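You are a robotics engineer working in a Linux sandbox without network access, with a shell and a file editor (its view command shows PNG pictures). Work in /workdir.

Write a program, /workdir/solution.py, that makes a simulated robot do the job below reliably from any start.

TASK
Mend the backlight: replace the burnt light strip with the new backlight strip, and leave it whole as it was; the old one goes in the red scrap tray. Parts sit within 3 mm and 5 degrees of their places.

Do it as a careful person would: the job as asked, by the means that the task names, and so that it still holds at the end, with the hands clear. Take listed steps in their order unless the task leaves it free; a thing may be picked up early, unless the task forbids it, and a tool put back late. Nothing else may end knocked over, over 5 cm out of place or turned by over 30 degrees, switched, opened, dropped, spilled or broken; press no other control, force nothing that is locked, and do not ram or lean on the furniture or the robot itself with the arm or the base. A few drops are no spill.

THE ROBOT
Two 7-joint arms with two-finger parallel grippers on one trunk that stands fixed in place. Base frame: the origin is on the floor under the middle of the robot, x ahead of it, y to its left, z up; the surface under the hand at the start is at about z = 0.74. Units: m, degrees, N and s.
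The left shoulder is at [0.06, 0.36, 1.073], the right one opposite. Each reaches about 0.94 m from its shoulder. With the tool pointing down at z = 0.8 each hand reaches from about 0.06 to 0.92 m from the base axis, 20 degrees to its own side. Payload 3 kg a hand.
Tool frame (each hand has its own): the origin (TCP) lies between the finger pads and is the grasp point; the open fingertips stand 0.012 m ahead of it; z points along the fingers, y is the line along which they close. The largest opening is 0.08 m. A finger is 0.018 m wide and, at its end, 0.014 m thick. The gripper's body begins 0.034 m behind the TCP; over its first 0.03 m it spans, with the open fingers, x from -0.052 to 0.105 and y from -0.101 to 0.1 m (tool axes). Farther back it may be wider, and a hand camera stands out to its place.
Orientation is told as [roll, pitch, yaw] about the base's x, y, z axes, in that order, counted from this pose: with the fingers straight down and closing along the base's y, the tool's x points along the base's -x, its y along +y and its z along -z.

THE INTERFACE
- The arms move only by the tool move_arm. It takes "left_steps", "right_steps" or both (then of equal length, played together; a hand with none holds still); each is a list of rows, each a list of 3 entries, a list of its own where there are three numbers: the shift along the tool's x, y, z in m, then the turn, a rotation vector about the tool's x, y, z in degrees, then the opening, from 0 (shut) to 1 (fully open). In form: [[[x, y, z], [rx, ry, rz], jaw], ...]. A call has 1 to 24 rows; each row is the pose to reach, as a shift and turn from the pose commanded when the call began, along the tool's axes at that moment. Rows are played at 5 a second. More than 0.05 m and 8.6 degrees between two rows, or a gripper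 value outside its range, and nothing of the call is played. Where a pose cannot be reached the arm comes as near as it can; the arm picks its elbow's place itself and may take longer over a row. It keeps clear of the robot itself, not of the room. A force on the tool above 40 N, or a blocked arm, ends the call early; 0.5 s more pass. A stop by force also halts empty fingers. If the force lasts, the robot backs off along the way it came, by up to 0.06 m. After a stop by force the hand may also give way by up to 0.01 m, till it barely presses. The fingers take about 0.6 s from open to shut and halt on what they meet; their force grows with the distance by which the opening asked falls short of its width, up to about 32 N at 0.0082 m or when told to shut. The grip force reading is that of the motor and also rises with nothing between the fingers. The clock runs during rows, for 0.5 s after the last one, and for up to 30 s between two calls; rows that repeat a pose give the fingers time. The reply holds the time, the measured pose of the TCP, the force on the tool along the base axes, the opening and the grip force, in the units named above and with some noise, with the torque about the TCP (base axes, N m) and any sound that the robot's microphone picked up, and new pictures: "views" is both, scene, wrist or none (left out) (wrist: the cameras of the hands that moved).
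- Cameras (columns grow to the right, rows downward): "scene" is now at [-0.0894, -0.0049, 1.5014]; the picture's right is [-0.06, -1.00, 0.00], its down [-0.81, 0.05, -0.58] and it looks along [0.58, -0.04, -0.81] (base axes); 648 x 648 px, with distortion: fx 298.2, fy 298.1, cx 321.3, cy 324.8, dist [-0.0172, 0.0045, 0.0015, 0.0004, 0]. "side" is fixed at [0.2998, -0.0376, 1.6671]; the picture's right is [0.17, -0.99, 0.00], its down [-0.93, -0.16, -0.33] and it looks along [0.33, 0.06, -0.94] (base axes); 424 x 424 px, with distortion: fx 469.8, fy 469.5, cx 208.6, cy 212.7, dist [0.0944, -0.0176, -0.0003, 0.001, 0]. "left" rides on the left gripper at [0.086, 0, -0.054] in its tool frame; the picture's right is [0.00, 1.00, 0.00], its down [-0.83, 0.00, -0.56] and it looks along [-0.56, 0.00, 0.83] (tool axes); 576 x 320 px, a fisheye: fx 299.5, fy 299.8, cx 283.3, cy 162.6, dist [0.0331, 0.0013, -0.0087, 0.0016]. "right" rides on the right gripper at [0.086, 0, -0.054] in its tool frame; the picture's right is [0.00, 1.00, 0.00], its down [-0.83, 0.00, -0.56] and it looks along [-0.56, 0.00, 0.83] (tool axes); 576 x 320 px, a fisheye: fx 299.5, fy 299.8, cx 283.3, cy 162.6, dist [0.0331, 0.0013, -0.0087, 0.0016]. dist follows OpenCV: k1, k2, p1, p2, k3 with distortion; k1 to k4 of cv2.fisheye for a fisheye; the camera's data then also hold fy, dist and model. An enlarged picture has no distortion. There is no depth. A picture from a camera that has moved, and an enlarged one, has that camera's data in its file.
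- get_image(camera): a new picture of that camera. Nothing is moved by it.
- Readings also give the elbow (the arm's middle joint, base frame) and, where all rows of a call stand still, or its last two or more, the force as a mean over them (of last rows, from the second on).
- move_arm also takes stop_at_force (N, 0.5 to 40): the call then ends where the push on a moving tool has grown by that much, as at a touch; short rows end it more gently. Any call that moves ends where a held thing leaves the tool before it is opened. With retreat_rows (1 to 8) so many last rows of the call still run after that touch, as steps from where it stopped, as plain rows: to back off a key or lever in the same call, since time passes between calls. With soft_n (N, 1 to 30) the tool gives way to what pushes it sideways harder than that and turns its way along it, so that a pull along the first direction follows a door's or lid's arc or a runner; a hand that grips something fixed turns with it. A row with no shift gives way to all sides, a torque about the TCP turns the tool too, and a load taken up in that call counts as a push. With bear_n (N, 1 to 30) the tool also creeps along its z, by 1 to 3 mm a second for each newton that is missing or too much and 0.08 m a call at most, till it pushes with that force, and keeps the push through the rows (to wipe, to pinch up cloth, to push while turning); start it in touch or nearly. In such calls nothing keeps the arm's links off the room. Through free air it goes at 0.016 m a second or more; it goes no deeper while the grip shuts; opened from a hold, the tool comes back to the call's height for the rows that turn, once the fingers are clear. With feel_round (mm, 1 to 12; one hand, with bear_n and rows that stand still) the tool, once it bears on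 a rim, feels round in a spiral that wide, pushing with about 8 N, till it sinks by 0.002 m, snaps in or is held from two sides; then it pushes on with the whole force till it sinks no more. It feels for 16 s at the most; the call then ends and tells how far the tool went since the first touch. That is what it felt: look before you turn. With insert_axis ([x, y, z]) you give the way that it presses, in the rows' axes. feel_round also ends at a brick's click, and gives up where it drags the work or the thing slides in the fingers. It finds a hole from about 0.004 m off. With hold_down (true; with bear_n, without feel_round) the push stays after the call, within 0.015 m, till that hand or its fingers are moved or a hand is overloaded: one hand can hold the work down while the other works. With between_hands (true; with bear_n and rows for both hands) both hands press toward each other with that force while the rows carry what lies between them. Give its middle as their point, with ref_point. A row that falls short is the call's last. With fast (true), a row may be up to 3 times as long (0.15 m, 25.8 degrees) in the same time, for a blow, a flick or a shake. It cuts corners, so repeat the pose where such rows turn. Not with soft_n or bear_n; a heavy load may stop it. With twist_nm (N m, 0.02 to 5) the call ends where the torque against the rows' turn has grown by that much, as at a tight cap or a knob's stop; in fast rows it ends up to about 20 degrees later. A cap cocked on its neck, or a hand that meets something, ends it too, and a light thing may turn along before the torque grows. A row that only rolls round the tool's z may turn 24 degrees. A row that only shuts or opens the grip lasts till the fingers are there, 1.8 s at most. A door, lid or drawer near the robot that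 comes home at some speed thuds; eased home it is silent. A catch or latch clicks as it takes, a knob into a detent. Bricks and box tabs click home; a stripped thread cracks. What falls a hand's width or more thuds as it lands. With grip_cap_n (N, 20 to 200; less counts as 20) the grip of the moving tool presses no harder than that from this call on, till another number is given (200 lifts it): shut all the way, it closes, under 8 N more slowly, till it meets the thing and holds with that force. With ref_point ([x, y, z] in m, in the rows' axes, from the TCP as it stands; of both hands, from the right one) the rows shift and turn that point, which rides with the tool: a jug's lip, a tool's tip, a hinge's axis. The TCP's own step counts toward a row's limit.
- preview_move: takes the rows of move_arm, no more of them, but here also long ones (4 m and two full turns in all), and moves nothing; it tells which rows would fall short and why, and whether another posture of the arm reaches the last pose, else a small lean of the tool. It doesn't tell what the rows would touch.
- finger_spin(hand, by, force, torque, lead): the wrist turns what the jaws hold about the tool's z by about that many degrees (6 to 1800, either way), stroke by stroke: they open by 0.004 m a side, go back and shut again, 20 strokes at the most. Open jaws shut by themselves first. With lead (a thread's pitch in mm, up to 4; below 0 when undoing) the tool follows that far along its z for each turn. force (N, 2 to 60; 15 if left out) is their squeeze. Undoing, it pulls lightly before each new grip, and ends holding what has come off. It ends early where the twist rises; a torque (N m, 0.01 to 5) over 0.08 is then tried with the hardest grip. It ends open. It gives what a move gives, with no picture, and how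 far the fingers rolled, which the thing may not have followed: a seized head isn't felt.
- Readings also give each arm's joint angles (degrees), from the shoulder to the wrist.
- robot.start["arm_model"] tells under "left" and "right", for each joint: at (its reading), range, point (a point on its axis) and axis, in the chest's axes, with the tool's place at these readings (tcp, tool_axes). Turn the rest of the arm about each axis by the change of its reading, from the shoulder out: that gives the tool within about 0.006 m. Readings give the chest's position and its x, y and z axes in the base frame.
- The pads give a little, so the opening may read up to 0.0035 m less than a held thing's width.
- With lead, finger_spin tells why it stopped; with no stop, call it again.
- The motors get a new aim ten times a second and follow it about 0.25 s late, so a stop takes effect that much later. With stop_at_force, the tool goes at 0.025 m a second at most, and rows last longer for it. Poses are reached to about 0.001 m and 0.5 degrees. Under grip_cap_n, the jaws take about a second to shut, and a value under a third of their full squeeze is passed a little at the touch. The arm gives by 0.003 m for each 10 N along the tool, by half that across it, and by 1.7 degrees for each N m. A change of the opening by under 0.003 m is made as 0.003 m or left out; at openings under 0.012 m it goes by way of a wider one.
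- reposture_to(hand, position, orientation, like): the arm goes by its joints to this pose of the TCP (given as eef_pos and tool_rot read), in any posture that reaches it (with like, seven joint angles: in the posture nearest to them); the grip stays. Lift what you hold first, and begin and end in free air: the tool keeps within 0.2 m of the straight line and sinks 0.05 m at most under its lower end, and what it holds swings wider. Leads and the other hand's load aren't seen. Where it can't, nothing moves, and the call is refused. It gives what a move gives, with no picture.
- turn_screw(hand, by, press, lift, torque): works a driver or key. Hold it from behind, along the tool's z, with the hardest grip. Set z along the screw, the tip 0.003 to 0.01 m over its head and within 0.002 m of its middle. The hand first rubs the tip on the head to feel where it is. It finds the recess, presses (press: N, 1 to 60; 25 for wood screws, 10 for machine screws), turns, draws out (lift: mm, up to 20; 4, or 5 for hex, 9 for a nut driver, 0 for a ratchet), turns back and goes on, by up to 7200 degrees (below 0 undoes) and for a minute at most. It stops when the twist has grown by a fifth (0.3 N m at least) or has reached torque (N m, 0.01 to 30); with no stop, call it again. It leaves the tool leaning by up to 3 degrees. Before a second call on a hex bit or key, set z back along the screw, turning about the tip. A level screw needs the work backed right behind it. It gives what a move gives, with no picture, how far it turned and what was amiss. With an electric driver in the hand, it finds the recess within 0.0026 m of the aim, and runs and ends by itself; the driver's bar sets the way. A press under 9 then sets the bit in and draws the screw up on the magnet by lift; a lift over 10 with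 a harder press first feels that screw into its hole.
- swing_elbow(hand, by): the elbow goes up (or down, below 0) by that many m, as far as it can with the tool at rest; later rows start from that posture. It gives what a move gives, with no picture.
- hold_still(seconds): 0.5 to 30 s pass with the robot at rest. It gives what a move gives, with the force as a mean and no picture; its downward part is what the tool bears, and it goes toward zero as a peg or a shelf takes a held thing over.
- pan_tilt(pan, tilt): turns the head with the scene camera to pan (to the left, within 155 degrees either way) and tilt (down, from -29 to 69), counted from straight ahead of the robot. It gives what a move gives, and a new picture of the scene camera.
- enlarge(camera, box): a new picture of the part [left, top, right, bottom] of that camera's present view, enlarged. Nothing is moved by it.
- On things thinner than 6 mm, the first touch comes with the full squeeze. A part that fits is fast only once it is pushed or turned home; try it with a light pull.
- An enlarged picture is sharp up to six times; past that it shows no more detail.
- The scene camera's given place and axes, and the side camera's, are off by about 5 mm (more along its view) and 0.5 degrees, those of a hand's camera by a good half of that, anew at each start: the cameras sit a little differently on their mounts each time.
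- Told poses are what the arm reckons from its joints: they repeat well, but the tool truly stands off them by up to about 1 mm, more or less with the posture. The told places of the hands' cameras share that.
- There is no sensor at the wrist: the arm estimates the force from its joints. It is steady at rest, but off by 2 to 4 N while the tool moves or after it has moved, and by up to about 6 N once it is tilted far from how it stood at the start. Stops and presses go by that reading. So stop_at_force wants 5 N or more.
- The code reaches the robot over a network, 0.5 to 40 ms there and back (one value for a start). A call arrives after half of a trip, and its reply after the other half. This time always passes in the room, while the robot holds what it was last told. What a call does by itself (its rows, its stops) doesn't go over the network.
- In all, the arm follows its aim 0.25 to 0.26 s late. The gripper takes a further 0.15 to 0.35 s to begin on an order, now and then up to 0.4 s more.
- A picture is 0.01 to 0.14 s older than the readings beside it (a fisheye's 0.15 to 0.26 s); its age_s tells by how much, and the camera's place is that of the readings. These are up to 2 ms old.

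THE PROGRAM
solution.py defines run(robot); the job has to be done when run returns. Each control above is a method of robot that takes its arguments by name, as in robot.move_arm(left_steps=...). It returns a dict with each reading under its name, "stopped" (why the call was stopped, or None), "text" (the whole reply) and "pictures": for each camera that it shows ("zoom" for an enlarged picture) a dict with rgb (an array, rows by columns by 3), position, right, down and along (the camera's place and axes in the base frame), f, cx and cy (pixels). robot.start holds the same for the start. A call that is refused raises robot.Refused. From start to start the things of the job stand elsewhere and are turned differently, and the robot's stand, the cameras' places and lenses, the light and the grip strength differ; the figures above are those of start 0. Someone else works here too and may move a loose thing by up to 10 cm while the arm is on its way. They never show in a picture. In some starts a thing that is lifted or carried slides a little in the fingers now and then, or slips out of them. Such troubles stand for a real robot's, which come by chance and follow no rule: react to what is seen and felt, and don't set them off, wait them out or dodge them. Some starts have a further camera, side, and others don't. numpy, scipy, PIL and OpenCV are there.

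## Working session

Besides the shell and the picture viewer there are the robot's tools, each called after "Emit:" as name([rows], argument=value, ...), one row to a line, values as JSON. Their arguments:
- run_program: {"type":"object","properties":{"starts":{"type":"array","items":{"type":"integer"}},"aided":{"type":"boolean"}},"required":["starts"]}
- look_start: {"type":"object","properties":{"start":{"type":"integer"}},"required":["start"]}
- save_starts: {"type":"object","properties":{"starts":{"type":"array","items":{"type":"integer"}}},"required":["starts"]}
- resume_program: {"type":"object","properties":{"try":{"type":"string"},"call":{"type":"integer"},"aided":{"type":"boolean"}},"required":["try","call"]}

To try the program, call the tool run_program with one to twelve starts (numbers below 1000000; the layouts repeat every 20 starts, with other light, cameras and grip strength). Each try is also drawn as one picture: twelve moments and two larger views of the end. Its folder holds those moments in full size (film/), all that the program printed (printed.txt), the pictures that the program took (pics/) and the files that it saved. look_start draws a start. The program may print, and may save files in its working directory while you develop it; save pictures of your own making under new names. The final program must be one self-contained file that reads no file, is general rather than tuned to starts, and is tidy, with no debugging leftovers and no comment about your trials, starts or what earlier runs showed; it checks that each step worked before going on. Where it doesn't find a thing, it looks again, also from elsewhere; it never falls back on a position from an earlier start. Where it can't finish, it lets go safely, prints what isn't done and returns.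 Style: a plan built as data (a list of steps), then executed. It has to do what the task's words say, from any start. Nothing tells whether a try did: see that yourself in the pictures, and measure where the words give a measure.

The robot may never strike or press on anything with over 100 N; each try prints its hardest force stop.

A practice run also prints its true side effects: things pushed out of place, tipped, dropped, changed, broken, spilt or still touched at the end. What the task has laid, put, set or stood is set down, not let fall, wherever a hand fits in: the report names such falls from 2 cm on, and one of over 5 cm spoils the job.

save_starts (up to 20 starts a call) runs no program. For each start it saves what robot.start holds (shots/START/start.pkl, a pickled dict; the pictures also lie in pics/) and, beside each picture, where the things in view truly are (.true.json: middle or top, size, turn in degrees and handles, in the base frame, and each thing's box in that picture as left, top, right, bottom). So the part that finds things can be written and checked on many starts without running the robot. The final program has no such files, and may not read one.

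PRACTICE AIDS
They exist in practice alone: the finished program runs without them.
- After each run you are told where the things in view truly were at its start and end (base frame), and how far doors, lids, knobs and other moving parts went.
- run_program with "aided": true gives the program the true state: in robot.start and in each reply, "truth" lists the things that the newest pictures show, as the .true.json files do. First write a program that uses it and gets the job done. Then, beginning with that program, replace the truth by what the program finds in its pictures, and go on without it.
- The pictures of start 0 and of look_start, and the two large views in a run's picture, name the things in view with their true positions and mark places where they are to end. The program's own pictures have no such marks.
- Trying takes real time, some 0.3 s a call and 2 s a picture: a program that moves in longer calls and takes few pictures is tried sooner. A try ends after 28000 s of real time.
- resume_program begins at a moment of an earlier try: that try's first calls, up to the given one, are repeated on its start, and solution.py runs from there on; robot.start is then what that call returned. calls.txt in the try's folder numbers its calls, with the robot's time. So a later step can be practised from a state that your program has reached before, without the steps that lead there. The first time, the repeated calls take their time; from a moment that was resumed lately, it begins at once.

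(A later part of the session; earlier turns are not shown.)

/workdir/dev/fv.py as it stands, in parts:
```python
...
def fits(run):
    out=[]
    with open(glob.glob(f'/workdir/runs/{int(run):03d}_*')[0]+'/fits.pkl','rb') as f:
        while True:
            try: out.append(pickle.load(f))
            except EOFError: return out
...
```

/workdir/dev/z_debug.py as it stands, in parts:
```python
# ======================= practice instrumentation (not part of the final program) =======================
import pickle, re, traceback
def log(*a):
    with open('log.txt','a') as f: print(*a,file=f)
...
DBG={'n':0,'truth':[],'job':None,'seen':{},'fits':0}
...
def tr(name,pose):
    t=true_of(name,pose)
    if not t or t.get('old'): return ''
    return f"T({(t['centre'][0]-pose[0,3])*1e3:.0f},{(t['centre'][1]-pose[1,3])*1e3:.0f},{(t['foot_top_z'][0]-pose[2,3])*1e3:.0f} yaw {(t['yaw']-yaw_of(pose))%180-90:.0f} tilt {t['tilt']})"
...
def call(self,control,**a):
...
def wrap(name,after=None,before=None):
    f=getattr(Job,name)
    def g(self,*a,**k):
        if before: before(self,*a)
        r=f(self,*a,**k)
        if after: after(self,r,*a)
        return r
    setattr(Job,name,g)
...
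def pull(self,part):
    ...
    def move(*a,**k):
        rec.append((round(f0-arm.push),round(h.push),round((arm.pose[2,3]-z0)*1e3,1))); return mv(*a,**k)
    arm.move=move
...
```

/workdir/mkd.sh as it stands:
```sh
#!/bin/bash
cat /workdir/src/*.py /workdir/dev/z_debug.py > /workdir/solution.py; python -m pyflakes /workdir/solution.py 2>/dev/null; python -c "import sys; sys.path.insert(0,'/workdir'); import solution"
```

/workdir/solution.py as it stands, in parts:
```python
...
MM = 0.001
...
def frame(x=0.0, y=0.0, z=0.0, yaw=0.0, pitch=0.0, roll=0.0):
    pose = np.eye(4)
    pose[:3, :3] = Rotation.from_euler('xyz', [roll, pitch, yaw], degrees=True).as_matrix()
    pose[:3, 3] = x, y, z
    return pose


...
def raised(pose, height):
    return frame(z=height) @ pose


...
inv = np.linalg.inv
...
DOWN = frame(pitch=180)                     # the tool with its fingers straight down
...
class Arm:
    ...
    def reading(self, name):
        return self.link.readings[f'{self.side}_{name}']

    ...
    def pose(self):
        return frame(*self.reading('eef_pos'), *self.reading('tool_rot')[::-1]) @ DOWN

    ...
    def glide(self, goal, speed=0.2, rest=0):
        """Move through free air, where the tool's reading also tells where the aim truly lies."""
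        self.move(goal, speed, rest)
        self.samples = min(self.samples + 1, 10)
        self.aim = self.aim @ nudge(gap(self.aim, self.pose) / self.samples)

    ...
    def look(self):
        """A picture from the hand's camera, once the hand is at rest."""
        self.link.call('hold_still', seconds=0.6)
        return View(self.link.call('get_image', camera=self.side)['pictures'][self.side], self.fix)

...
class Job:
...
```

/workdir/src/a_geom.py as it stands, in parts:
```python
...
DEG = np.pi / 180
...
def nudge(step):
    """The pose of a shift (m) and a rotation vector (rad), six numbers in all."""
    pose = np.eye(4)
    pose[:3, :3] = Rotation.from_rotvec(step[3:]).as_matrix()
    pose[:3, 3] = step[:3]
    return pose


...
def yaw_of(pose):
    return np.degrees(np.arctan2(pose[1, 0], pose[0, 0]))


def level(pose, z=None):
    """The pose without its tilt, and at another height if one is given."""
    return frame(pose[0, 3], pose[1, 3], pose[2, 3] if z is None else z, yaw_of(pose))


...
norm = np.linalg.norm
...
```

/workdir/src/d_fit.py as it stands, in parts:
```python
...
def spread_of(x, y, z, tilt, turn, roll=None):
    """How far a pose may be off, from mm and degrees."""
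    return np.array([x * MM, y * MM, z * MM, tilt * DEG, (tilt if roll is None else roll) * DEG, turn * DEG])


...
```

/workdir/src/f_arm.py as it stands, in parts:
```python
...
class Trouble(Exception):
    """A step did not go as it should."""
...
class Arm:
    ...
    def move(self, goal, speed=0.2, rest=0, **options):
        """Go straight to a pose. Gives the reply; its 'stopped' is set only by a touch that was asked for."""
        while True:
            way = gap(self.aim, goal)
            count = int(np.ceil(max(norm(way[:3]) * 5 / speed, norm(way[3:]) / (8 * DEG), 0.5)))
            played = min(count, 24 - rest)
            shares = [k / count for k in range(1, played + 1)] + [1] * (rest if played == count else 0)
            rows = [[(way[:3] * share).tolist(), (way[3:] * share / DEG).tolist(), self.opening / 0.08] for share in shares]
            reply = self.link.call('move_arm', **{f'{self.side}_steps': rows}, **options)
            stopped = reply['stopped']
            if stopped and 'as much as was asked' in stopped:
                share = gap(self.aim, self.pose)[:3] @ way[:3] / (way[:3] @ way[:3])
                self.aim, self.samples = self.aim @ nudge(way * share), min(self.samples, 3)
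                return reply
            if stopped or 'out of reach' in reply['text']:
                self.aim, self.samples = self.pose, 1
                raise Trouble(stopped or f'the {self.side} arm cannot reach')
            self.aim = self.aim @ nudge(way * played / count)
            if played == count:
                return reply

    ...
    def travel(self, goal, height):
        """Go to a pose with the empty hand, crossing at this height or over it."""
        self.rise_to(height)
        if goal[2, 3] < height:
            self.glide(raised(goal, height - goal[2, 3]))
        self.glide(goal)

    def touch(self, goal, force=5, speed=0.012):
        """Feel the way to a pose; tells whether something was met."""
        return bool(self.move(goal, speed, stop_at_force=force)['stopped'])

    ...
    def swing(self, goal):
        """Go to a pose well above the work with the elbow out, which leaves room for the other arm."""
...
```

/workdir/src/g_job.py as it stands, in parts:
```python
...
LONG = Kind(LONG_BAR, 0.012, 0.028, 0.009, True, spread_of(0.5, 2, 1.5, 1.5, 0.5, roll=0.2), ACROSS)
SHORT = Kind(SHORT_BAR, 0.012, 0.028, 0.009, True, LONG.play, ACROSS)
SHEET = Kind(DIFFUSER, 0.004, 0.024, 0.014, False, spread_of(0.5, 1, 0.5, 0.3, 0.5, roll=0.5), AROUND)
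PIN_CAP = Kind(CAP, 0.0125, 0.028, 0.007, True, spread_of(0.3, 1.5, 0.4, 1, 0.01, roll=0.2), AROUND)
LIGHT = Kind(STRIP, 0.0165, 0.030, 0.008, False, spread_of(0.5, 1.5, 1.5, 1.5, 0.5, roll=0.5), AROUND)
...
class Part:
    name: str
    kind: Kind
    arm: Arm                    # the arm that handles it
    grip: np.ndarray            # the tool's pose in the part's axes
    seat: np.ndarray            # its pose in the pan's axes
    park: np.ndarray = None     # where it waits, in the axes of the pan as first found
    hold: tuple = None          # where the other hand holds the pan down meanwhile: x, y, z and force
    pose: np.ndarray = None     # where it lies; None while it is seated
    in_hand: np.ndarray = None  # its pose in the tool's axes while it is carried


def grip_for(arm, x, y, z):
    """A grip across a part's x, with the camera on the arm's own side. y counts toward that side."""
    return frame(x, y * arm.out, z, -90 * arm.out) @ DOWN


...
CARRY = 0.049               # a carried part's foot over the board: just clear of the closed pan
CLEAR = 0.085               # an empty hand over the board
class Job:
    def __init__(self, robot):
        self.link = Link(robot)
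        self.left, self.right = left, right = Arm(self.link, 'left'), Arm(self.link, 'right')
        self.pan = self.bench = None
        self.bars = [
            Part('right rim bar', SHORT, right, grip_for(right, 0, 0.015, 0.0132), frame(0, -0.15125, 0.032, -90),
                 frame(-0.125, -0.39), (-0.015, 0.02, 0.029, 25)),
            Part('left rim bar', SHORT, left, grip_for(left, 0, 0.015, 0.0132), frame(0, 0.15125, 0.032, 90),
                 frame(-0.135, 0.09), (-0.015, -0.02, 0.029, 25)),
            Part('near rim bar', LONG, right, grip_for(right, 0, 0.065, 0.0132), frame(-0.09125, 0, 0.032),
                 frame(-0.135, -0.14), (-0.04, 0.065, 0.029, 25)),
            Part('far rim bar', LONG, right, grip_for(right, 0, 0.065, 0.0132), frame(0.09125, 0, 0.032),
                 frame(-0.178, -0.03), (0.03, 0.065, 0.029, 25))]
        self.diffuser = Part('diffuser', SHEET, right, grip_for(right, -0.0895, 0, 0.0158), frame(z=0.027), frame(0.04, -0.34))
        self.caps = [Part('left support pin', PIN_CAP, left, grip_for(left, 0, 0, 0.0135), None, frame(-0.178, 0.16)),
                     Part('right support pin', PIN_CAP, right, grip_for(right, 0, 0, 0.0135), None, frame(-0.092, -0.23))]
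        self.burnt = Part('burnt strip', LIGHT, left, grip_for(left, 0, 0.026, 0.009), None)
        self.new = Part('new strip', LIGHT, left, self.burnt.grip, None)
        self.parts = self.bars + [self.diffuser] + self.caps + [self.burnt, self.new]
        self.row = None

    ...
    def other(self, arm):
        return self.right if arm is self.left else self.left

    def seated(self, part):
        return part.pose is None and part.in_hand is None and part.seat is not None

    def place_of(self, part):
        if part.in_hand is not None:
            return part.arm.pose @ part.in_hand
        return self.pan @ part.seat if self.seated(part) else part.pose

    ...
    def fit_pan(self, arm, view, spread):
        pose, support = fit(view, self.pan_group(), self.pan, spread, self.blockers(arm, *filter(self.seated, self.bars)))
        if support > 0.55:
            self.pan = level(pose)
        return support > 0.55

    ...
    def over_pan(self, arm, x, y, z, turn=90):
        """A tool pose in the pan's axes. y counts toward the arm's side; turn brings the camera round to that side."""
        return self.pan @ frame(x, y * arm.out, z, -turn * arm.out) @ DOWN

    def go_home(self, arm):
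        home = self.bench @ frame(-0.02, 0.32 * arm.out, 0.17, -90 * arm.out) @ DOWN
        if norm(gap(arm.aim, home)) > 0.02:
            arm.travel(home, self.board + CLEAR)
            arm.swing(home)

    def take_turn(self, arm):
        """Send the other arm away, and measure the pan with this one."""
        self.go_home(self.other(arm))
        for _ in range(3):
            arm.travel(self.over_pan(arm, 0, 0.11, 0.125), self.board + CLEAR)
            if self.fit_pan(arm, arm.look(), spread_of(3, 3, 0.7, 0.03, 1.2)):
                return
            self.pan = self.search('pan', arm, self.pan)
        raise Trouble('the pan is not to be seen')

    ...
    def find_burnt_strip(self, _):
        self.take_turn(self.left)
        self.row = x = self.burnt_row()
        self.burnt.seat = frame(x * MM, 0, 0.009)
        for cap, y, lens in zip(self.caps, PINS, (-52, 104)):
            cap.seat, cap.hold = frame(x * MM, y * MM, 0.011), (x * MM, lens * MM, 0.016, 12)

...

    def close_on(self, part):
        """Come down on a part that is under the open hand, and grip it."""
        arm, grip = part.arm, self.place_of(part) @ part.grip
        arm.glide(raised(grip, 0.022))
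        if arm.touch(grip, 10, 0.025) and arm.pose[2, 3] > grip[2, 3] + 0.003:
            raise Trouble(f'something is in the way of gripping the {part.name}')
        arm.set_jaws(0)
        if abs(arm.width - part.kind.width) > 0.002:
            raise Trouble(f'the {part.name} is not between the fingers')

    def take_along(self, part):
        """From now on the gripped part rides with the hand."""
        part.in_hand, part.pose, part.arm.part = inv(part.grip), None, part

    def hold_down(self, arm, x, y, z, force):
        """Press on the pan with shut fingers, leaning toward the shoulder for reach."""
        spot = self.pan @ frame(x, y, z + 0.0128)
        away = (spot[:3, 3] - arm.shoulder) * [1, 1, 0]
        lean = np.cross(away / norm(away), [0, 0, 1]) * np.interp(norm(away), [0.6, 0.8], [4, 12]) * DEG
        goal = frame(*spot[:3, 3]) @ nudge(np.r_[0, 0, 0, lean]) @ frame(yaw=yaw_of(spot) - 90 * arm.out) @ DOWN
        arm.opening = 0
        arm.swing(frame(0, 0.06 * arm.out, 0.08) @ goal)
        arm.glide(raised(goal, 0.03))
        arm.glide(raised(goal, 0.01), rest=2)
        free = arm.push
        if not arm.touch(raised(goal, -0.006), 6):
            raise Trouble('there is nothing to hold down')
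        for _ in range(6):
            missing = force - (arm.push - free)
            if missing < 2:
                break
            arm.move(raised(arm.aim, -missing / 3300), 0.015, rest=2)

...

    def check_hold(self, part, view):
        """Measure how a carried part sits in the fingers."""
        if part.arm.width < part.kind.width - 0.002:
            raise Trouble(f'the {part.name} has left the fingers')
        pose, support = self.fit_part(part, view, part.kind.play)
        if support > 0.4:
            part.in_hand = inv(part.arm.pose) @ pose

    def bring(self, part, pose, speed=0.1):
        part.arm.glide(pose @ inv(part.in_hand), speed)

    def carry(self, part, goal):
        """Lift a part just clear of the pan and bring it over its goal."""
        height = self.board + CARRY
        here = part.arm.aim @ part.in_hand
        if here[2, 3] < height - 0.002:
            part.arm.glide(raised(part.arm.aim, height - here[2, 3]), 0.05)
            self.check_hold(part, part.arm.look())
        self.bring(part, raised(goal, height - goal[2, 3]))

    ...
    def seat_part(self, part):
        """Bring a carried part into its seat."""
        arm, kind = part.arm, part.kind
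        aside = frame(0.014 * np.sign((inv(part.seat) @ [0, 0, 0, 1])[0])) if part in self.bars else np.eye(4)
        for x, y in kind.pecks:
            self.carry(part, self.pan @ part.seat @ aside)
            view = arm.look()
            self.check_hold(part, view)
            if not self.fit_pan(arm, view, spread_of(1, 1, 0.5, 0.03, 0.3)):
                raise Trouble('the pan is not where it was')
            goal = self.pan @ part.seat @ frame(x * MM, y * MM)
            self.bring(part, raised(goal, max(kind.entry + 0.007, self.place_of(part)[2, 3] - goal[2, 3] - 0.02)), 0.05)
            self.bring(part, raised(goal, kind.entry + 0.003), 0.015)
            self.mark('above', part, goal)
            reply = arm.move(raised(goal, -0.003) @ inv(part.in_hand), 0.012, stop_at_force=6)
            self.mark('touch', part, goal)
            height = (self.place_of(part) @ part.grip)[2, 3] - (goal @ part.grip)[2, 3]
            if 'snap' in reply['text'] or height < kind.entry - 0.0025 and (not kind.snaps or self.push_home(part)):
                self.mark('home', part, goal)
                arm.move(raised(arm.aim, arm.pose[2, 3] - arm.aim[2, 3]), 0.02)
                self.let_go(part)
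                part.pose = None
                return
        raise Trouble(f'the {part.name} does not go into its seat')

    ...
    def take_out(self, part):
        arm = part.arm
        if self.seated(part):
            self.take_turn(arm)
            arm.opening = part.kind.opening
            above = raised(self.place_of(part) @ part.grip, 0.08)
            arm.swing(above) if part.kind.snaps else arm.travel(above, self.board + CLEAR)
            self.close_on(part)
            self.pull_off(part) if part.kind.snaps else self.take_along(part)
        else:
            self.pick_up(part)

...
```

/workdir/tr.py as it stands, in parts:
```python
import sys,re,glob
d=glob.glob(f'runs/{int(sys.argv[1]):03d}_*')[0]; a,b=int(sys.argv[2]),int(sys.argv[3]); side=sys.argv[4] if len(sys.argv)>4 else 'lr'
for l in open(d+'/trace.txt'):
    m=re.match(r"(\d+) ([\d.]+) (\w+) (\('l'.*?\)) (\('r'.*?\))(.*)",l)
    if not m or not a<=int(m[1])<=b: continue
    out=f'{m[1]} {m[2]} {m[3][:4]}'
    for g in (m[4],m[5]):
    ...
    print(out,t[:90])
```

View /workdir/v/a.png

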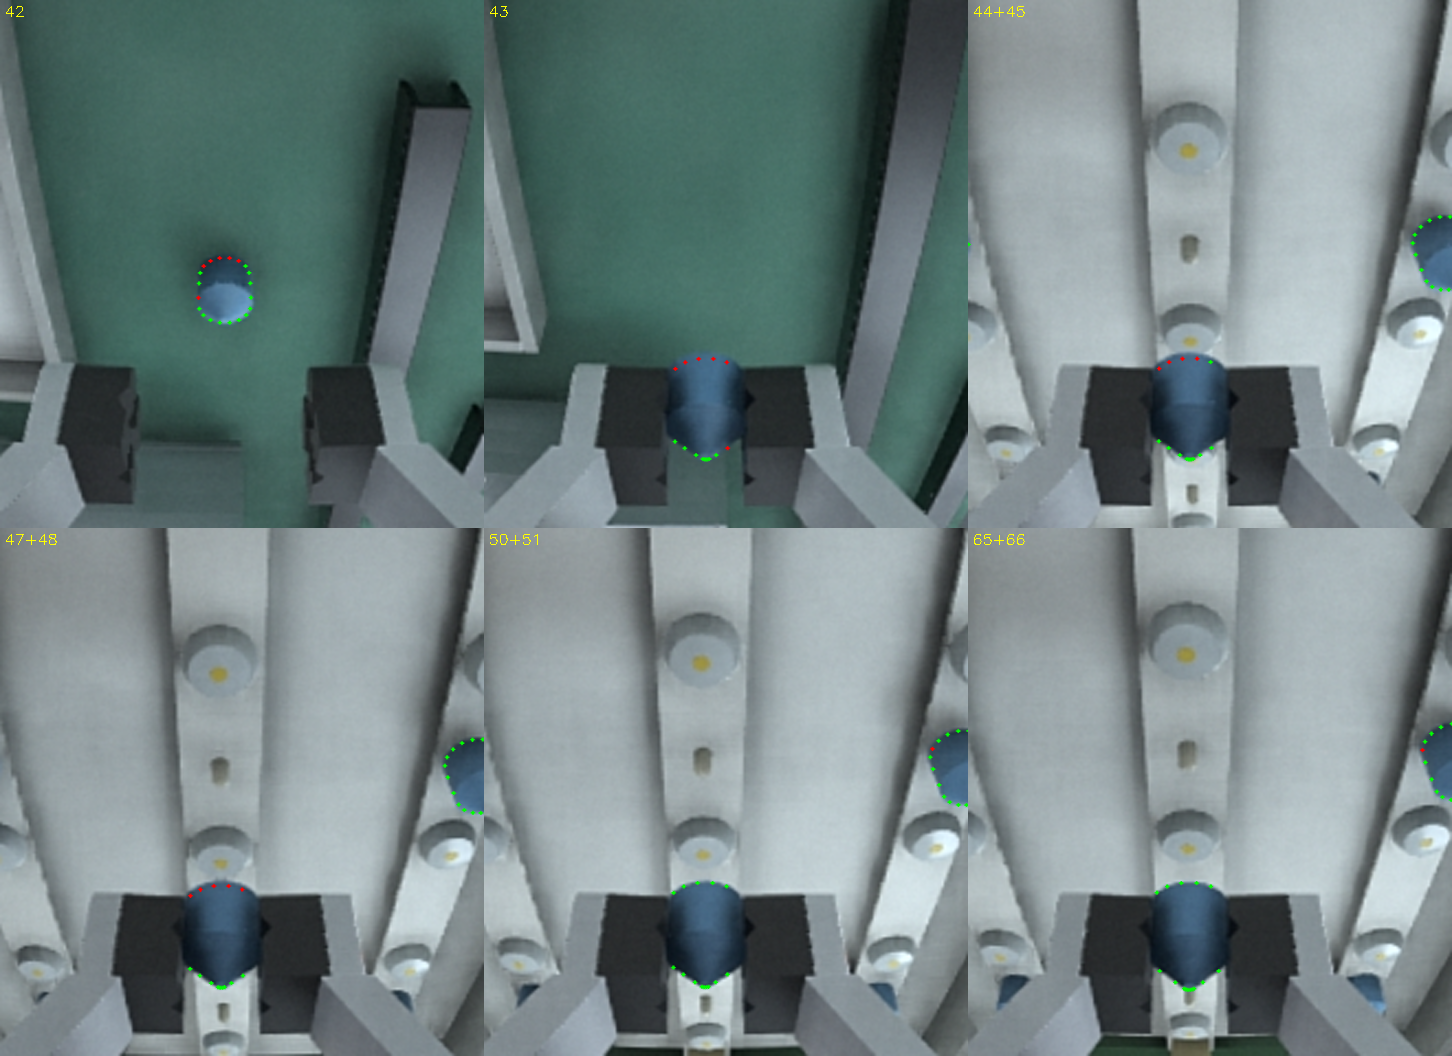

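```bash
cd /workdir
cat > dev/mkx.py <<'E'
"""mkx.py run file.py : solution.py = src + debug + experiment; with FIX from that run's fits"""
import sys,glob; sys.path.insert(0,'/workdir/dev')
from fv import *
F=fits(sys.argv[1]); d=glob.glob(f'/workdir/runs/{int(sys.argv[1]):03d}_*')[0]; st=int(d.split('start')[-1])%20
fx={'left':inv(F[4]['told'])@F[4]['pose'],'right':inv(F[9]['told'])@F[9]['pose']}
model=pickle.load(open(f'/workdir/shots/{st}/start.pkl','rb'))['arm_model']
s=''.join(open(f).read() for f in sorted(glob.glob('/workdir/src/*.py')))+open('/workdir/dev/z_debug.py').read()
s+=f"\nFIX={ {k:v.tolist() for k,v in fx.items()} }\nMODEL={model}\n"
s+="def job_of(robot):\n    robot.start.setdefault('arm_model',MODEL); j=Job(robot); j.left.fix=np.array(FIX['left']); j.right.fix=np.array(FIX['right']); return j\n"
s+=open(sys.argv[2]).read()
open('/workdir/solution.py','w').write(s)
E
cat > e20.py <<'E'
def run(robot):
    j=job_of(robot); a=j.right; a.opening=0; a.samples=1
    a.look()
    for b in ([248,220,318,300],[250,120,320,240]): robot.enlarge(camera='right',box=b)
    top=a.aim.copy(); log('top',np.round(top[:3,3],4))
    base=frame(top[0,3],top[1,3],.7725)@frame(yaw=90.7)@DOWN
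    a.glide(raised(base,.016),.05); a.glide(raised(base,.012),.02); a.glide(raised(base,.011),.02); a.look()
    robot.enlarge(camera='right',box=[248,200,318,300])
    for dx,dy in [(0,y) for y in (0,.5,1,1.5,2,-.5,-1,-1.5)]+[(x,.7) for x in (0,.5,1,1.5,-.5,-1,-1.5)]:
        g=frame(dx*MM,dy*MM)@base
        a.move(raised(g,.009),.02,rest=1); p0=a.pose
        a.move(raised(g,.0035),.004,rest=2)
        log(dx,dy,'before',np.round((p0[:3,3]-base[:3,3])*1e3,1),'at',np.round((a.pose[:3,3]-base[:3,3])*1e3,1),a.reading('wrist_force'))
        a.move(raised(g,.009),.02)
    a.glide(top,.05); a.look(); robot.enlarge(camera='right',box=[248,220,318,300])
E
python dev/mkx.py 20 e20.py; sed -n '340,346p' runs/020_start6/calls.txt
```

```text
340 432.1 s get_image
341 435.0 s move_arm
342 436.1 s hold_still
343 436.1 s get_image
344 437.1 s move_arm
345 438.3 s move_arm
346 439.7 s move_arm
```

Emit:
resume_program(try="020_start6", call=343, aided=true)

```text
start 6: the program crashed; ended at 443 s after 6 calls; force stops 9, the hardest at 48 N; side effects: backlight pan was pushed out of place; backlight strip1 is still touched; picture: runs/021_start6/film.png
truly, at the start (base frame, m): new backlight strip middle [0.467, 0.185, 0.763], turned 0.0 degrees; framed diffuser middle [0.497, -0.04, 0.782], turned -90.0 degrees; long rim bar middle [0.406, -0.04, 0.786], turned -90.0 degrees; long rim bar middle [0.588, -0.04, 0.786], turned -90.0 degrees; short rim bar middle [0.497, 0.111, 0.786], turned -90.0 degrees; short rim bar middle [0.497, -0.191, 0.786], turned -90.0 degrees; backlight scrap top [0.467, 0.295, 0.752], turned -90.0 degrees; red scrap tray middle [0.467, 0.295, 0.759], turned -90.0 degrees; leaflet middle [0.791, -0.083, 0.873], turned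 -86.0 degrees; backlight pan middle [0.497, -0.04, 0.768], turned -90.0 degrees; repair board middle [0.467, -0.07, 0.749], turned -90.0 degrees; yellow cloth middle [0.67, 0.534, 0.76], its own corners [[0.577, 0.604, 0.741], [0.612, 0.502, 0.741], [0.732, 0.439, 0.741], [0.663, 0.62, 0.758]], 22% lying open
truly, at the end (base frame, m): new backlight strip middle [0.49, -0.033, 0.794], turned -90.0 degrees; framed diffuser middle [0.456, -0.186, 0.782], turned -89.0 degrees; long rim bar middle [0.364, -0.188, 0.786], turned -89.0 degrees; long rim bar middle [0.547, -0.186, 0.786], turned -89.0 degrees; short rim bar middle [0.363, 0.05, 0.754], turned 180.0 degrees; short rim bar middle [0.37, -0.428, 0.754], turned 0.0 degrees; backlight scrap top [0.467, 0.294, 0.752], turned -90.0 degrees; repair board middle [0.467, -0.07, 0.749], turned -90.0 degrees; backlight pan middle [0.456, -0.187, 0.768], turned -89.0 degrees; red scrap tray middle [0.467, 0.294, 0.759], turned -90.0 degrees; leaflet middle [0.791, -0.083, 0.873], turned -86.0 degrees; yellow cloth middle [0.67, 0.534, 0.76], its own corners [[0.577, 0.604, 0.741], [0.612, 0.502, 0.741], [0.732, 0.439, 0.741], [0.663, 0.62, 0.758]], 22% lying open
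Traceback (most recent call last):
  File "solution.py", line 920, in run
    a.glide(raised(base,.016),.05); a.glide(raised(base,.012),.02); a.glide(raised(base,.011),.02); a.look()
                                    ~~~~~~~^^^^^^^^^^^^^^^^^^^^^^^
  File "solution.py", line 378, in glide
    self.move(goal, speed, rest)
    ~~~~~~~~~^^^^^^^^^^^^^^^^^^^
  File "solution.py", line 371, in move
    raise Trouble(stopped or f'the {self.side} arm cannot reach')
<run_path>.Trouble: stopped in row 2 (right hand): the force on the tool passed its limit at 48 N (the readings are from after the stop); the commanded pose is now the measured one
```

```bash
cd /workdir && ls runs/021_start6; cat runs/021_start6/calls.txt | head -3; wc -l runs/021_start6/calls.txt; paste <(head -343 runs/020_start6/calls.txt) <(head -343 runs/021_start6/calls.txt) | awk '{d=$6-$2; if ((d-p)>0.25||(p-d)>0.25) print; p=d}' | head -20
```

```text
calls.txt
film
film.png
log.txt
pics
printed.txt
solution.py
trace.txt
1 1.6 s move_arm
2 3.7 s move_arm
3 3.7 s get_image
349 runs/021_start6/calls.txt
22 37.6 s move_arm	22 38.3 s move_arm
23 41.3 s reposture_to	23 41.6 s reposture_to
47 76.1 s reposture_to	47 77.2 s reposture_to
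48 77.8 s move_arm	48 78.1 s move_arm
49 79.6 s move_arm	49 79.2 s move_arm
59 92.3 s move_arm	59 92.8 s move_arm
60 93.3 s reposture_to	60 94.4 s reposture_to
71 107.5 s move_arm	71 108.9 s move_arm
73 110.5 s reposture_to	73 113.0 s reposture_to
74 112.2 s move_arm	74 115.4 s move_arm
79 118.9 s move_arm	79 123.0 s move_arm
110 158.4 s move_arm	110 161.6 s move_arm
113 161.8 s reposture_to	113 164.2 s reposture_to
136 190.1 s move_arm	136 191.5 s move_arm
137 191.4 s move_arm	137 193.2 s move_arm
138 192.3 s move_arm	138 195.0 s move_arm
139 194.0 s move_arm	139 196.0 s move_arm
190 256.1 s move_arm	190 258.0 s move_arm
191 257.0 s move_arm	191 259.4 s move_arm
220 288.7 s move_arm	220 291.8 s move_arm
```

```bash
cd /workdir; python dev/fv.py 20 scale=1.3 cols=2 16 23 77 81 76 72
```

```text
(no output)
```

View /workdir/v/a.png

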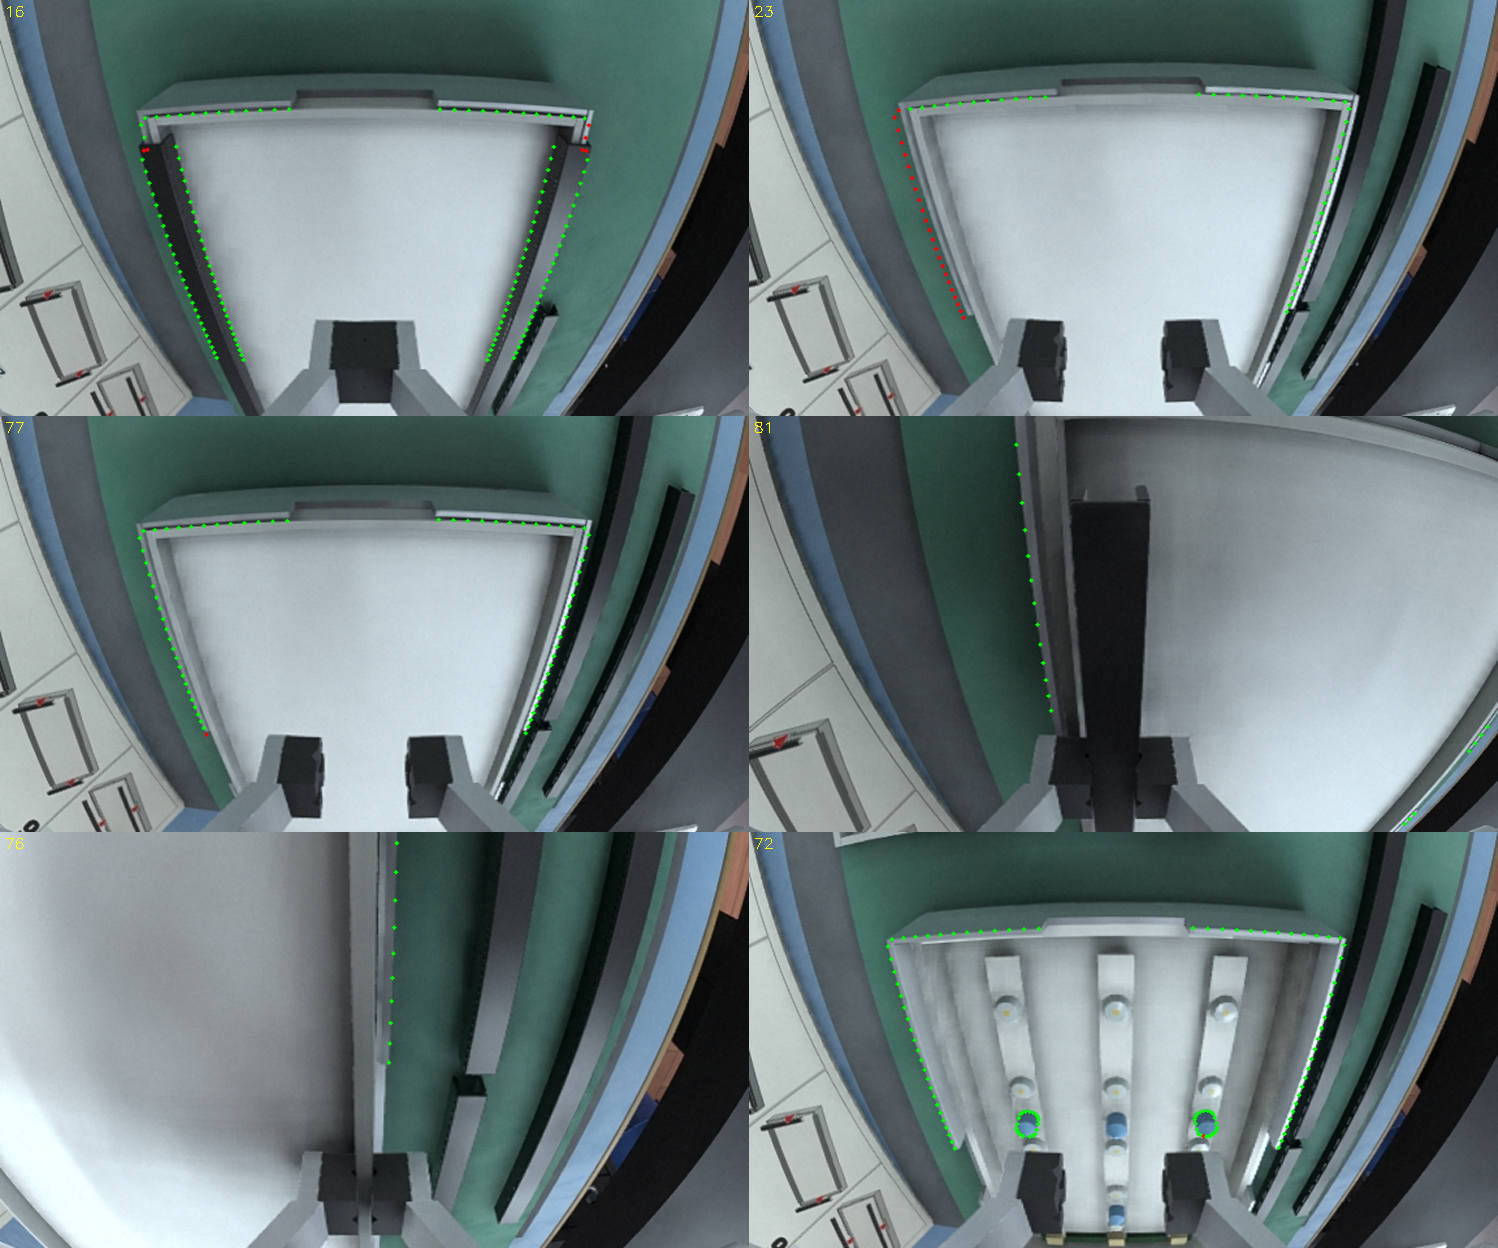

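```bash
cd /workdir && python - <<'E'
import re
s=open('src/g_job.py').read()
def rep(a,b,c=1):
    global s
    assert s.count(a)>=1,a
    s=s.replace(a,b)
rep("""    pose: np.ndarray = None     # where it lies""","""    offset: float = 0.0         # how far from its grip it is pulled off, to leave room for that hand
    pose: np.ndarray = None     # where it lies""")
rep("""            Part('right rim bar', SHORT, right, grip_for(right, 0, 0.015, 0.0132), frame(0, -0.15125, 0.032, -90),
                 frame(-0.125, -0.39), (-0.015, 0.02, 0.029, 25)),
            Part('left rim bar', SHORT, left, grip_for(left, 0, 0.015, 0.0132), frame(0, 0.15125, 0.032, 90),
                 frame(-0.135, 0.09), (-0.015, -0.02, 0.029, 25)),
            Part('near rim bar', LONG, right, grip_for(right, 0, 0.065, 0.0132), frame(-0.09125, 0, 0.032),
                 frame(-0.135, -0.14), (-0.04, 0.065, 0.029, 25)),
            Part('far rim bar', LONG, right, grip_for(right, 0, 0.065, 0.0132), frame(0.09125, 0, 0.032),
                 frame(-0.178, -0.03), (0.03, 0.065, 0.029, 25))]""",
"""            Part('right rim bar', SHORT, right, grip_for(right, 0, 0, 0.0132), frame(0, -0.15125, 0.032, -90),
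                 frame(-0.125, -0.39), (-0.015, 0.02, 0.029), 0.015),
            Part('left rim bar', SHORT, left, grip_for(left, 0, 0, 0.0132), frame(0, 0.15125, 0.032, 90),
                 frame(-0.135, 0.09), (-0.015, -0.02, 0.029), 0.015),
            Part('near rim bar', LONG, right, grip_for(right, 0, 0, 0.0132), frame(-0.09125, 0, 0.032),
                 frame(-0.135, -0.14), (-0.04, 0.065, 0.029), 0.065),
            Part('far rim bar', LONG, right, grip_for(right, 0, 0, 0.0132), frame(0.09125, 0, 0.032),
                 frame(-0.178, -0.03), (0.03, 0.065, 0.029), 0.065)]""")
rep("x, y, z and force","x, y, z")
rep("(x * MM, lens * MM, 0.016, 12)","(x * MM, lens * MM, 0.016)")
rep("""            arm.travel(self.over_pan(arm, 0, 0.11, 0.125), self.board + CLEAR)
            if self.fit_pan""","""            y, turn = (0.04, 45) if self.seated(self.diffuser) else (0.11, 90)
            arm.travel(self.over_pan(arm, 0, y, 0.125, turn), self.board + CLEAR)
            if self.fit_pan""")
rep("""        if support > 0.55:
            self.pan = level(pose)
        return support > 0.55""","""        if support > 0.7:
            self.pan = level(pose)
        return support > 0.7""")
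rep("""        arm, grip = part.arm, self.place_of(part) @ part.grip
        arm.glide(raised(grip, 0.022))""","""        arm, grip = part.arm, self.place_of(part) @ self.grip_on(part)
        arm.glide(raised(grip, 0.022))""")
rep("""    def close_on(self, part):""","""    def grip_on(self, part):
        return part.grip @ frame(part.offset if self.seated(part) else 0)

    def close_on(self, part):""")
rep("part.in_hand, part.pose, part.arm.part = inv(part.grip), None, part","part.in_hand, part.pose, part.arm.part = inv(self.grip_on(part)), None, part")
rep("above = raised(self.place_of(part) @ part.grip, 0.08)","above = raised(self.place_of(part) @ self.grip_on(part), 0.08)")
i=s.index("    def hold_down("); j=s.index("    def check_hold(")
s=s[:i]+'''    def rest_on_pan(self, arm, x, y, z):
        """Touch the pan with shut fingers, leaning toward the shoulder for reach. Gives the push read in free air."""
        spot = self.pan @ frame(x, y, z + 0.0128)
        away = (spot[:3, 3] - arm.shoulder) * [1, 1, 0]
        lean = np.cross(away / norm(away), [0, 0, 1]) * np.interp(norm(away), [0.6, 0.8], [4, 12]) * DEG
        goal = frame(*spot[:3, 3]) @ nudge(np.r_[0, 0, 0, lean]) @ frame(yaw=yaw_of(spot) - 90 * arm.out) @ DOWN
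        arm.opening = 0
        arm.swing(frame(0, 0.06 * arm.out, 0.08) @ goal)
        arm.glide(raised(goal, 0.03))
        arm.glide(raised(goal, 0.006), 0.06, rest=2)
        free = arm.push
        if not arm.touch(raised(goal, -0.006), 6):
            raise Trouble('there is nothing to hold down')
        return free

    def pull_off(self, part):
        """Pull a gripped push fit off the pan, while the other hand holds that down as hard as it needs."""
        arm, helper = part.arm, self.other(part.arm)
        unloaded = self.rest_on_pan(helper, *part.hold)
        start, free = arm.pose[2, 3], arm.push
        for _ in range(30):
            pull = free - arm.push
            missing = np.clip(2 * pull - 2 if part in self.bars else pull + 4, 10, 30) - (helper.push - unloaded)
            if missing > 3:
                helper.move(raised(helper.aim, -missing / 3300), 0.015, rest=2)
            elif 'pop' in arm.move(raised(arm.aim, 0.001), 0.005, rest=1)['text']:
                self.take_along(part)
                helper.move(raised(helper.pose, 0.02), 0.05)
                return self.go_home(helper)
            if arm.pose[2, 3] > start + 0.012:
                break
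        arm.move(raised(arm.aim, start - arm.aim[2, 3]), 0.015)
        raise Trouble(f'the {part.name} does not come off')

'''+s[j:]
rep("""        height = self.board + CARRY
        here""","""        sag = 0.15 * abs(part.in_hand[0, 3]) if part.kind is LONG else 0
        height = self.board + CARRY + sag
        here""")
rep("self.bring(part, raised(goal, kind.entry + 0.003), 0.015)","self.bring(part, raised(goal, kind.entry + 0.002), 0.015)")
rep("@ inv(part.in_hand), 0.012, stop_at_force=6)","@ inv(part.in_hand), 0.007, stop_at_force=6)")
rep("spread_of(0.3, 1.5, 0.4, 1, 0.01, roll=0.2)","spread_of(0.3, 1.5, 0.1, 0.5, 0.01, roll=0.2)")
open('src/g_job.py','w').write(s)
s=open('src/f_arm.py').read()
rep("""            if stopped and 'as much as was asked' in stopped:""","""            if stopped and 'stop_at_force' in options and 'the force on the tool' in stopped:""")
rep("def touch(self, goal, force=5, speed=0.012):","def touch(self, goal, force=5, speed=0.008):")
open('src/f_arm.py','w').write(s)
s=open('dev/z_debug.py').read()
rep("rec.append((round(f0-arm.push),round(h.push),round((arm.pose[2,3]-z0)*1e3,1)))","rec.append((round(f0-arm.push),round(h.push),round(float(arm.pose[2,3]-z0)*1e3,1)))")
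rep("    f=getattr(Job,name)\n    def g(self,*a,**k):","    f=getattr(Job,name)\n    @functools.wraps(f)\n    def g(self,*a,**k):")
rep("import pickle, re, traceback","import pickle, re, traceback, functools")
s+='''
def zoomcap(j,r,p,view):
    if p.kind is PIN_CAP and DBG.setdefault('zooms',0)<8:
        DBG['zooms']+=1
        for b in ([243,230,323,310],[243,130,323,230]): j.link.call('enlarge',camera=p.arm.side,box=b)
wrap('check_hold',zoomcap)
'''
open('dev/z_debug.py','w').write(s)
E
./mkd.sh
```

```text
(no output)
```

Emit:
run_program(starts=[14,1,3,7], aided=true)

```text
start 14: the program ran to its end; ended at 193 s after 142 calls; force stops 0; side effects: none; picture: runs/022_start14/film.png
truly, at the start (base frame, m): new backlight strip middle [0.617, 0.035, 0.763], turned 0.0 degrees; framed diffuser middle [0.647, -0.19, 0.782], turned -90.0 degrees; long rim bar middle [0.556, -0.19, 0.786], turned -90.0 degrees; long rim bar middle [0.738, -0.19, 0.786], turned -90.0 degrees; short rim bar middle [0.647, -0.039, 0.786], turned -90.0 degrees; short rim bar middle [0.647, -0.341, 0.786], turned -90.0 degrees; backlight scrap top [0.617, 0.145, 0.752], turned -90.0 degrees; red scrap tray middle [0.617, 0.145, 0.759], turned -90.0 degrees; repair board middle [0.617, -0.22, 0.749], turned -90.0 degrees; backlight pan middle [0.647, -0.19, 0.768], turned -90.0 degrees; yellow cloth middle [0.82, 0.384, 0.76], its own corners [[0.727, 0.453, 0.741], [0.762, 0.352, 0.741], [0.883, 0.289, 0.741], [0.813, 0.47, 0.758]], 22% lying open
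truly, at the end (base frame, m): new backlight strip middle [0.617, 0.035, 0.763], turned 0.0 degrees; framed diffuser middle [0.648, -0.192, 0.782], turned -90.0 degrees; long rim bar middle [0.557, -0.191, 0.786], turned -90.0 degrees; long rim bar middle [0.739, -0.192, 0.786], turned -90.0 degrees; short rim bar middle [0.648, -0.04, 0.786], turned -90.0 degrees; short rim bar middle [0.648, -0.342, 0.787], turned -90.0 degrees; backlight scrap top [0.617, 0.145, 0.752], turned -90.0 degrees; backlight pan middle [0.648, -0.192, 0.768], turned -90.0 degrees; repair board middle [0.617, -0.22, 0.749], turned -90.0 degrees; leaflet middle [0.92, -0.138, 0.873], turned -92.0 degrees; red scrap tray middle [0.617, 0.145, 0.759], turned -90.0 degrees; white lead plug middle [0.746, -0.743, 0.752], turned 0.0 degrees
Not finished: gave up

start 1: the program ran to its end; ended at 194 s after 138 calls; force stops 0; side effects: none; picture: runs/022_start1/film.png
truly, at the start (base frame, m): new backlight strip middle [0.567, 0.135, 0.763], turned 0.0 degrees; framed diffuser middle [0.597, -0.09, 0.782], turned -90.0 degrees; long rim bar middle [0.506, -0.09, 0.786], turned -90.0 degrees; long rim bar middle [0.688, -0.09, 0.786], turned -90.0 degrees; short rim bar middle [0.597, 0.061, 0.786], turned -90.0 degrees; short rim bar middle [0.597, -0.241, 0.786], turned -90.0 degrees; backlight scrap top [0.602, 0.211, 0.752], turned 88.0 degrees; red scrap tray middle [0.602, 0.211, 0.759], turned 88.0 degrees; repair board middle [0.567, -0.12, 0.749], turned -90.0 degrees; backlight pan middle [0.597, -0.09, 0.768], turned -90.0 degrees; yellow cloth middle [0.77, 0.484, 0.76], its own corners [[0.677, 0.553, 0.741], [0.712, 0.452, 0.741], [0.833,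 0.389, 0.741], [0.763, 0.57, 0.758]], 22% lying open; leaflet middle [0.893, -0.078, 0.873], turned -95.0 degrees
truly, at the end (base frame, m): new backlight strip middle [0.567, 0.135, 0.763], turned 0.0 degrees; framed diffuser middle [0.597, -0.09, 0.782], turned -90.0 degrees; long rim bar middle [0.506, -0.09, 0.786], turned -90.0 degrees; long rim bar middle [0.689, -0.091, 0.786], turned -90.0 degrees; short rim bar middle [0.598, 0.061, 0.786], turned -90.0 degrees; short rim bar middle [0.597, -0.241, 0.787], turned -90.0 degrees; backlight scrap top [0.602, 0.211, 0.752], turned 88.0 degrees; backlight pan middle [0.598, -0.09, 0.768], turned -90.0 degrees; repair board middle [0.567, -0.12, 0.749], turned -90.0 degrees; red scrap tray middle [0.602, 0.211, 0.759], turned 88.0 degrees; leaflet middle [0.893, -0.078, 0.873], turned -95.0 degrees; white lead plug middle [0.696, -0.643, 0.752], turned 0.0 degrees
Not finished: gave up

start 3: the program ran to its end; ended at 236 s after 172 calls; force stops 0; side effects: none; picture: runs/022_start3/film.png
truly, at the start (base frame, m): new backlight strip middle [0.617, 0.135, 0.763], turned 0.0 degrees; framed diffuser middle [0.647, -0.09, 0.782], turned -90.0 degrees; long rim bar middle [0.556, -0.09, 0.786], turned -90.0 degrees; long rim bar middle [0.738, -0.09, 0.786], turned -90.0 degrees; short rim bar middle [0.647, 0.061, 0.786], turned -90.0 degrees; short rim bar middle [0.647, -0.241, 0.786], turned -90.0 degrees; backlight scrap top [0.617, 0.245, 0.752], turned -90.0 degrees; red scrap tray middle [0.617, 0.245, 0.759], turned -90.0 degrees; repair board middle [0.617, -0.12, 0.749], turned -90.0 degrees; backlight pan middle [0.647, -0.09, 0.768], turned -90.0 degrees
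truly, at the end (base frame, m): new backlight strip middle [0.617, 0.135, 0.763], turned 0.0 degrees; framed diffuser middle [0.648, -0.089, 0.782], turned -90.0 degrees; long rim bar middle [0.557, -0.09, 0.786], turned -90.0 degrees; long rim bar middle [0.739, -0.09, 0.786], turned -90.0 degrees; short rim bar middle [0.648, 0.062, 0.787], turned -90.0 degrees; short rim bar middle [0.523, -0.479, 0.754], turned 0.0 degrees; backlight scrap top [0.617, 0.245, 0.752], turned -90.0 degrees; backlight pan middle [0.648, -0.09, 0.768], turned -90.0 degrees; repair board middle [0.617, -0.12, 0.749], turned -90.0 degrees; red scrap tray middle [0.617, 0.245, 0.759], turned -90.0 degrees; leaflet middle [0.918, -0.211, 0.873], turned -89.0 degrees
Not finished: gave up

start 7: the program ran to its end; ended at 201 s after 144 calls; force stops 1, the hardest at 40 N; side effects: none; picture: runs/022_start7/film.png
truly, at the start (base frame, m): new backlight strip middle [0.517, 0.135, 0.763], turned 0.0 degrees; framed diffuser middle [0.547, -0.09, 0.782], turned -90.0 degrees; long rim bar middle [0.456, -0.09, 0.786], turned -90.0 degrees; long rim bar middle [0.638, -0.09, 0.786], turned -90.0 degrees; short rim bar middle [0.547, 0.061, 0.786], turned -90.0 degrees; short rim bar middle [0.547, -0.241, 0.786], turned -90.0 degrees; backlight scrap top [0.517, 0.245, 0.752], turned -90.0 degrees; red scrap tray middle [0.517, 0.245, 0.759], turned -90.0 degrees; backlight pan middle [0.547, -0.09, 0.768], turned -90.0 degrees; repair board middle [0.517, -0.12, 0.749], turned -90.0 degrees; leaflet middle [0.839, -0.03, 0.873], turned -95.0 degrees; yellow cloth middle [0.72, 0.484, 0.76], its own corners [[0.627, 0.554, 0.741], [0.662, 0.452, 0.741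], [0.782, 0.389, 0.741], [0.713, 0.57, 0.758]], 22% lying open
truly, at the end (base frame, m): new backlight strip middle [0.517, 0.135, 0.763], turned 0.0 degrees; framed diffuser middle [0.548, -0.089, 0.782], turned -90.0 degrees; long rim bar middle [0.457, -0.089, 0.786], turned -90.0 degrees; long rim bar middle [0.639, -0.09, 0.786], turned -90.0 degrees; short rim bar middle [0.549, 0.062, 0.786], turned -90.0 degrees; short rim bar middle [0.548, -0.241, 0.787], turned -90.0 degrees; backlight scrap top [0.517, 0.245, 0.752], turned -90.0 degrees; backlight pan middle [0.548, -0.09, 0.768], turned -90.0 degrees; repair board middle [0.517, -0.12, 0.749], turned -90.0 degrees; leaflet middle [0.839, -0.03, 0.873], turned -95.0 degrees; red scrap tray middle [0.517, 0.245, 0.759], turned -90.0 degrees; white lead plug middle [0.646, -0.643, 0.752], turned 0.0 degrees
Not finished: gave up
```

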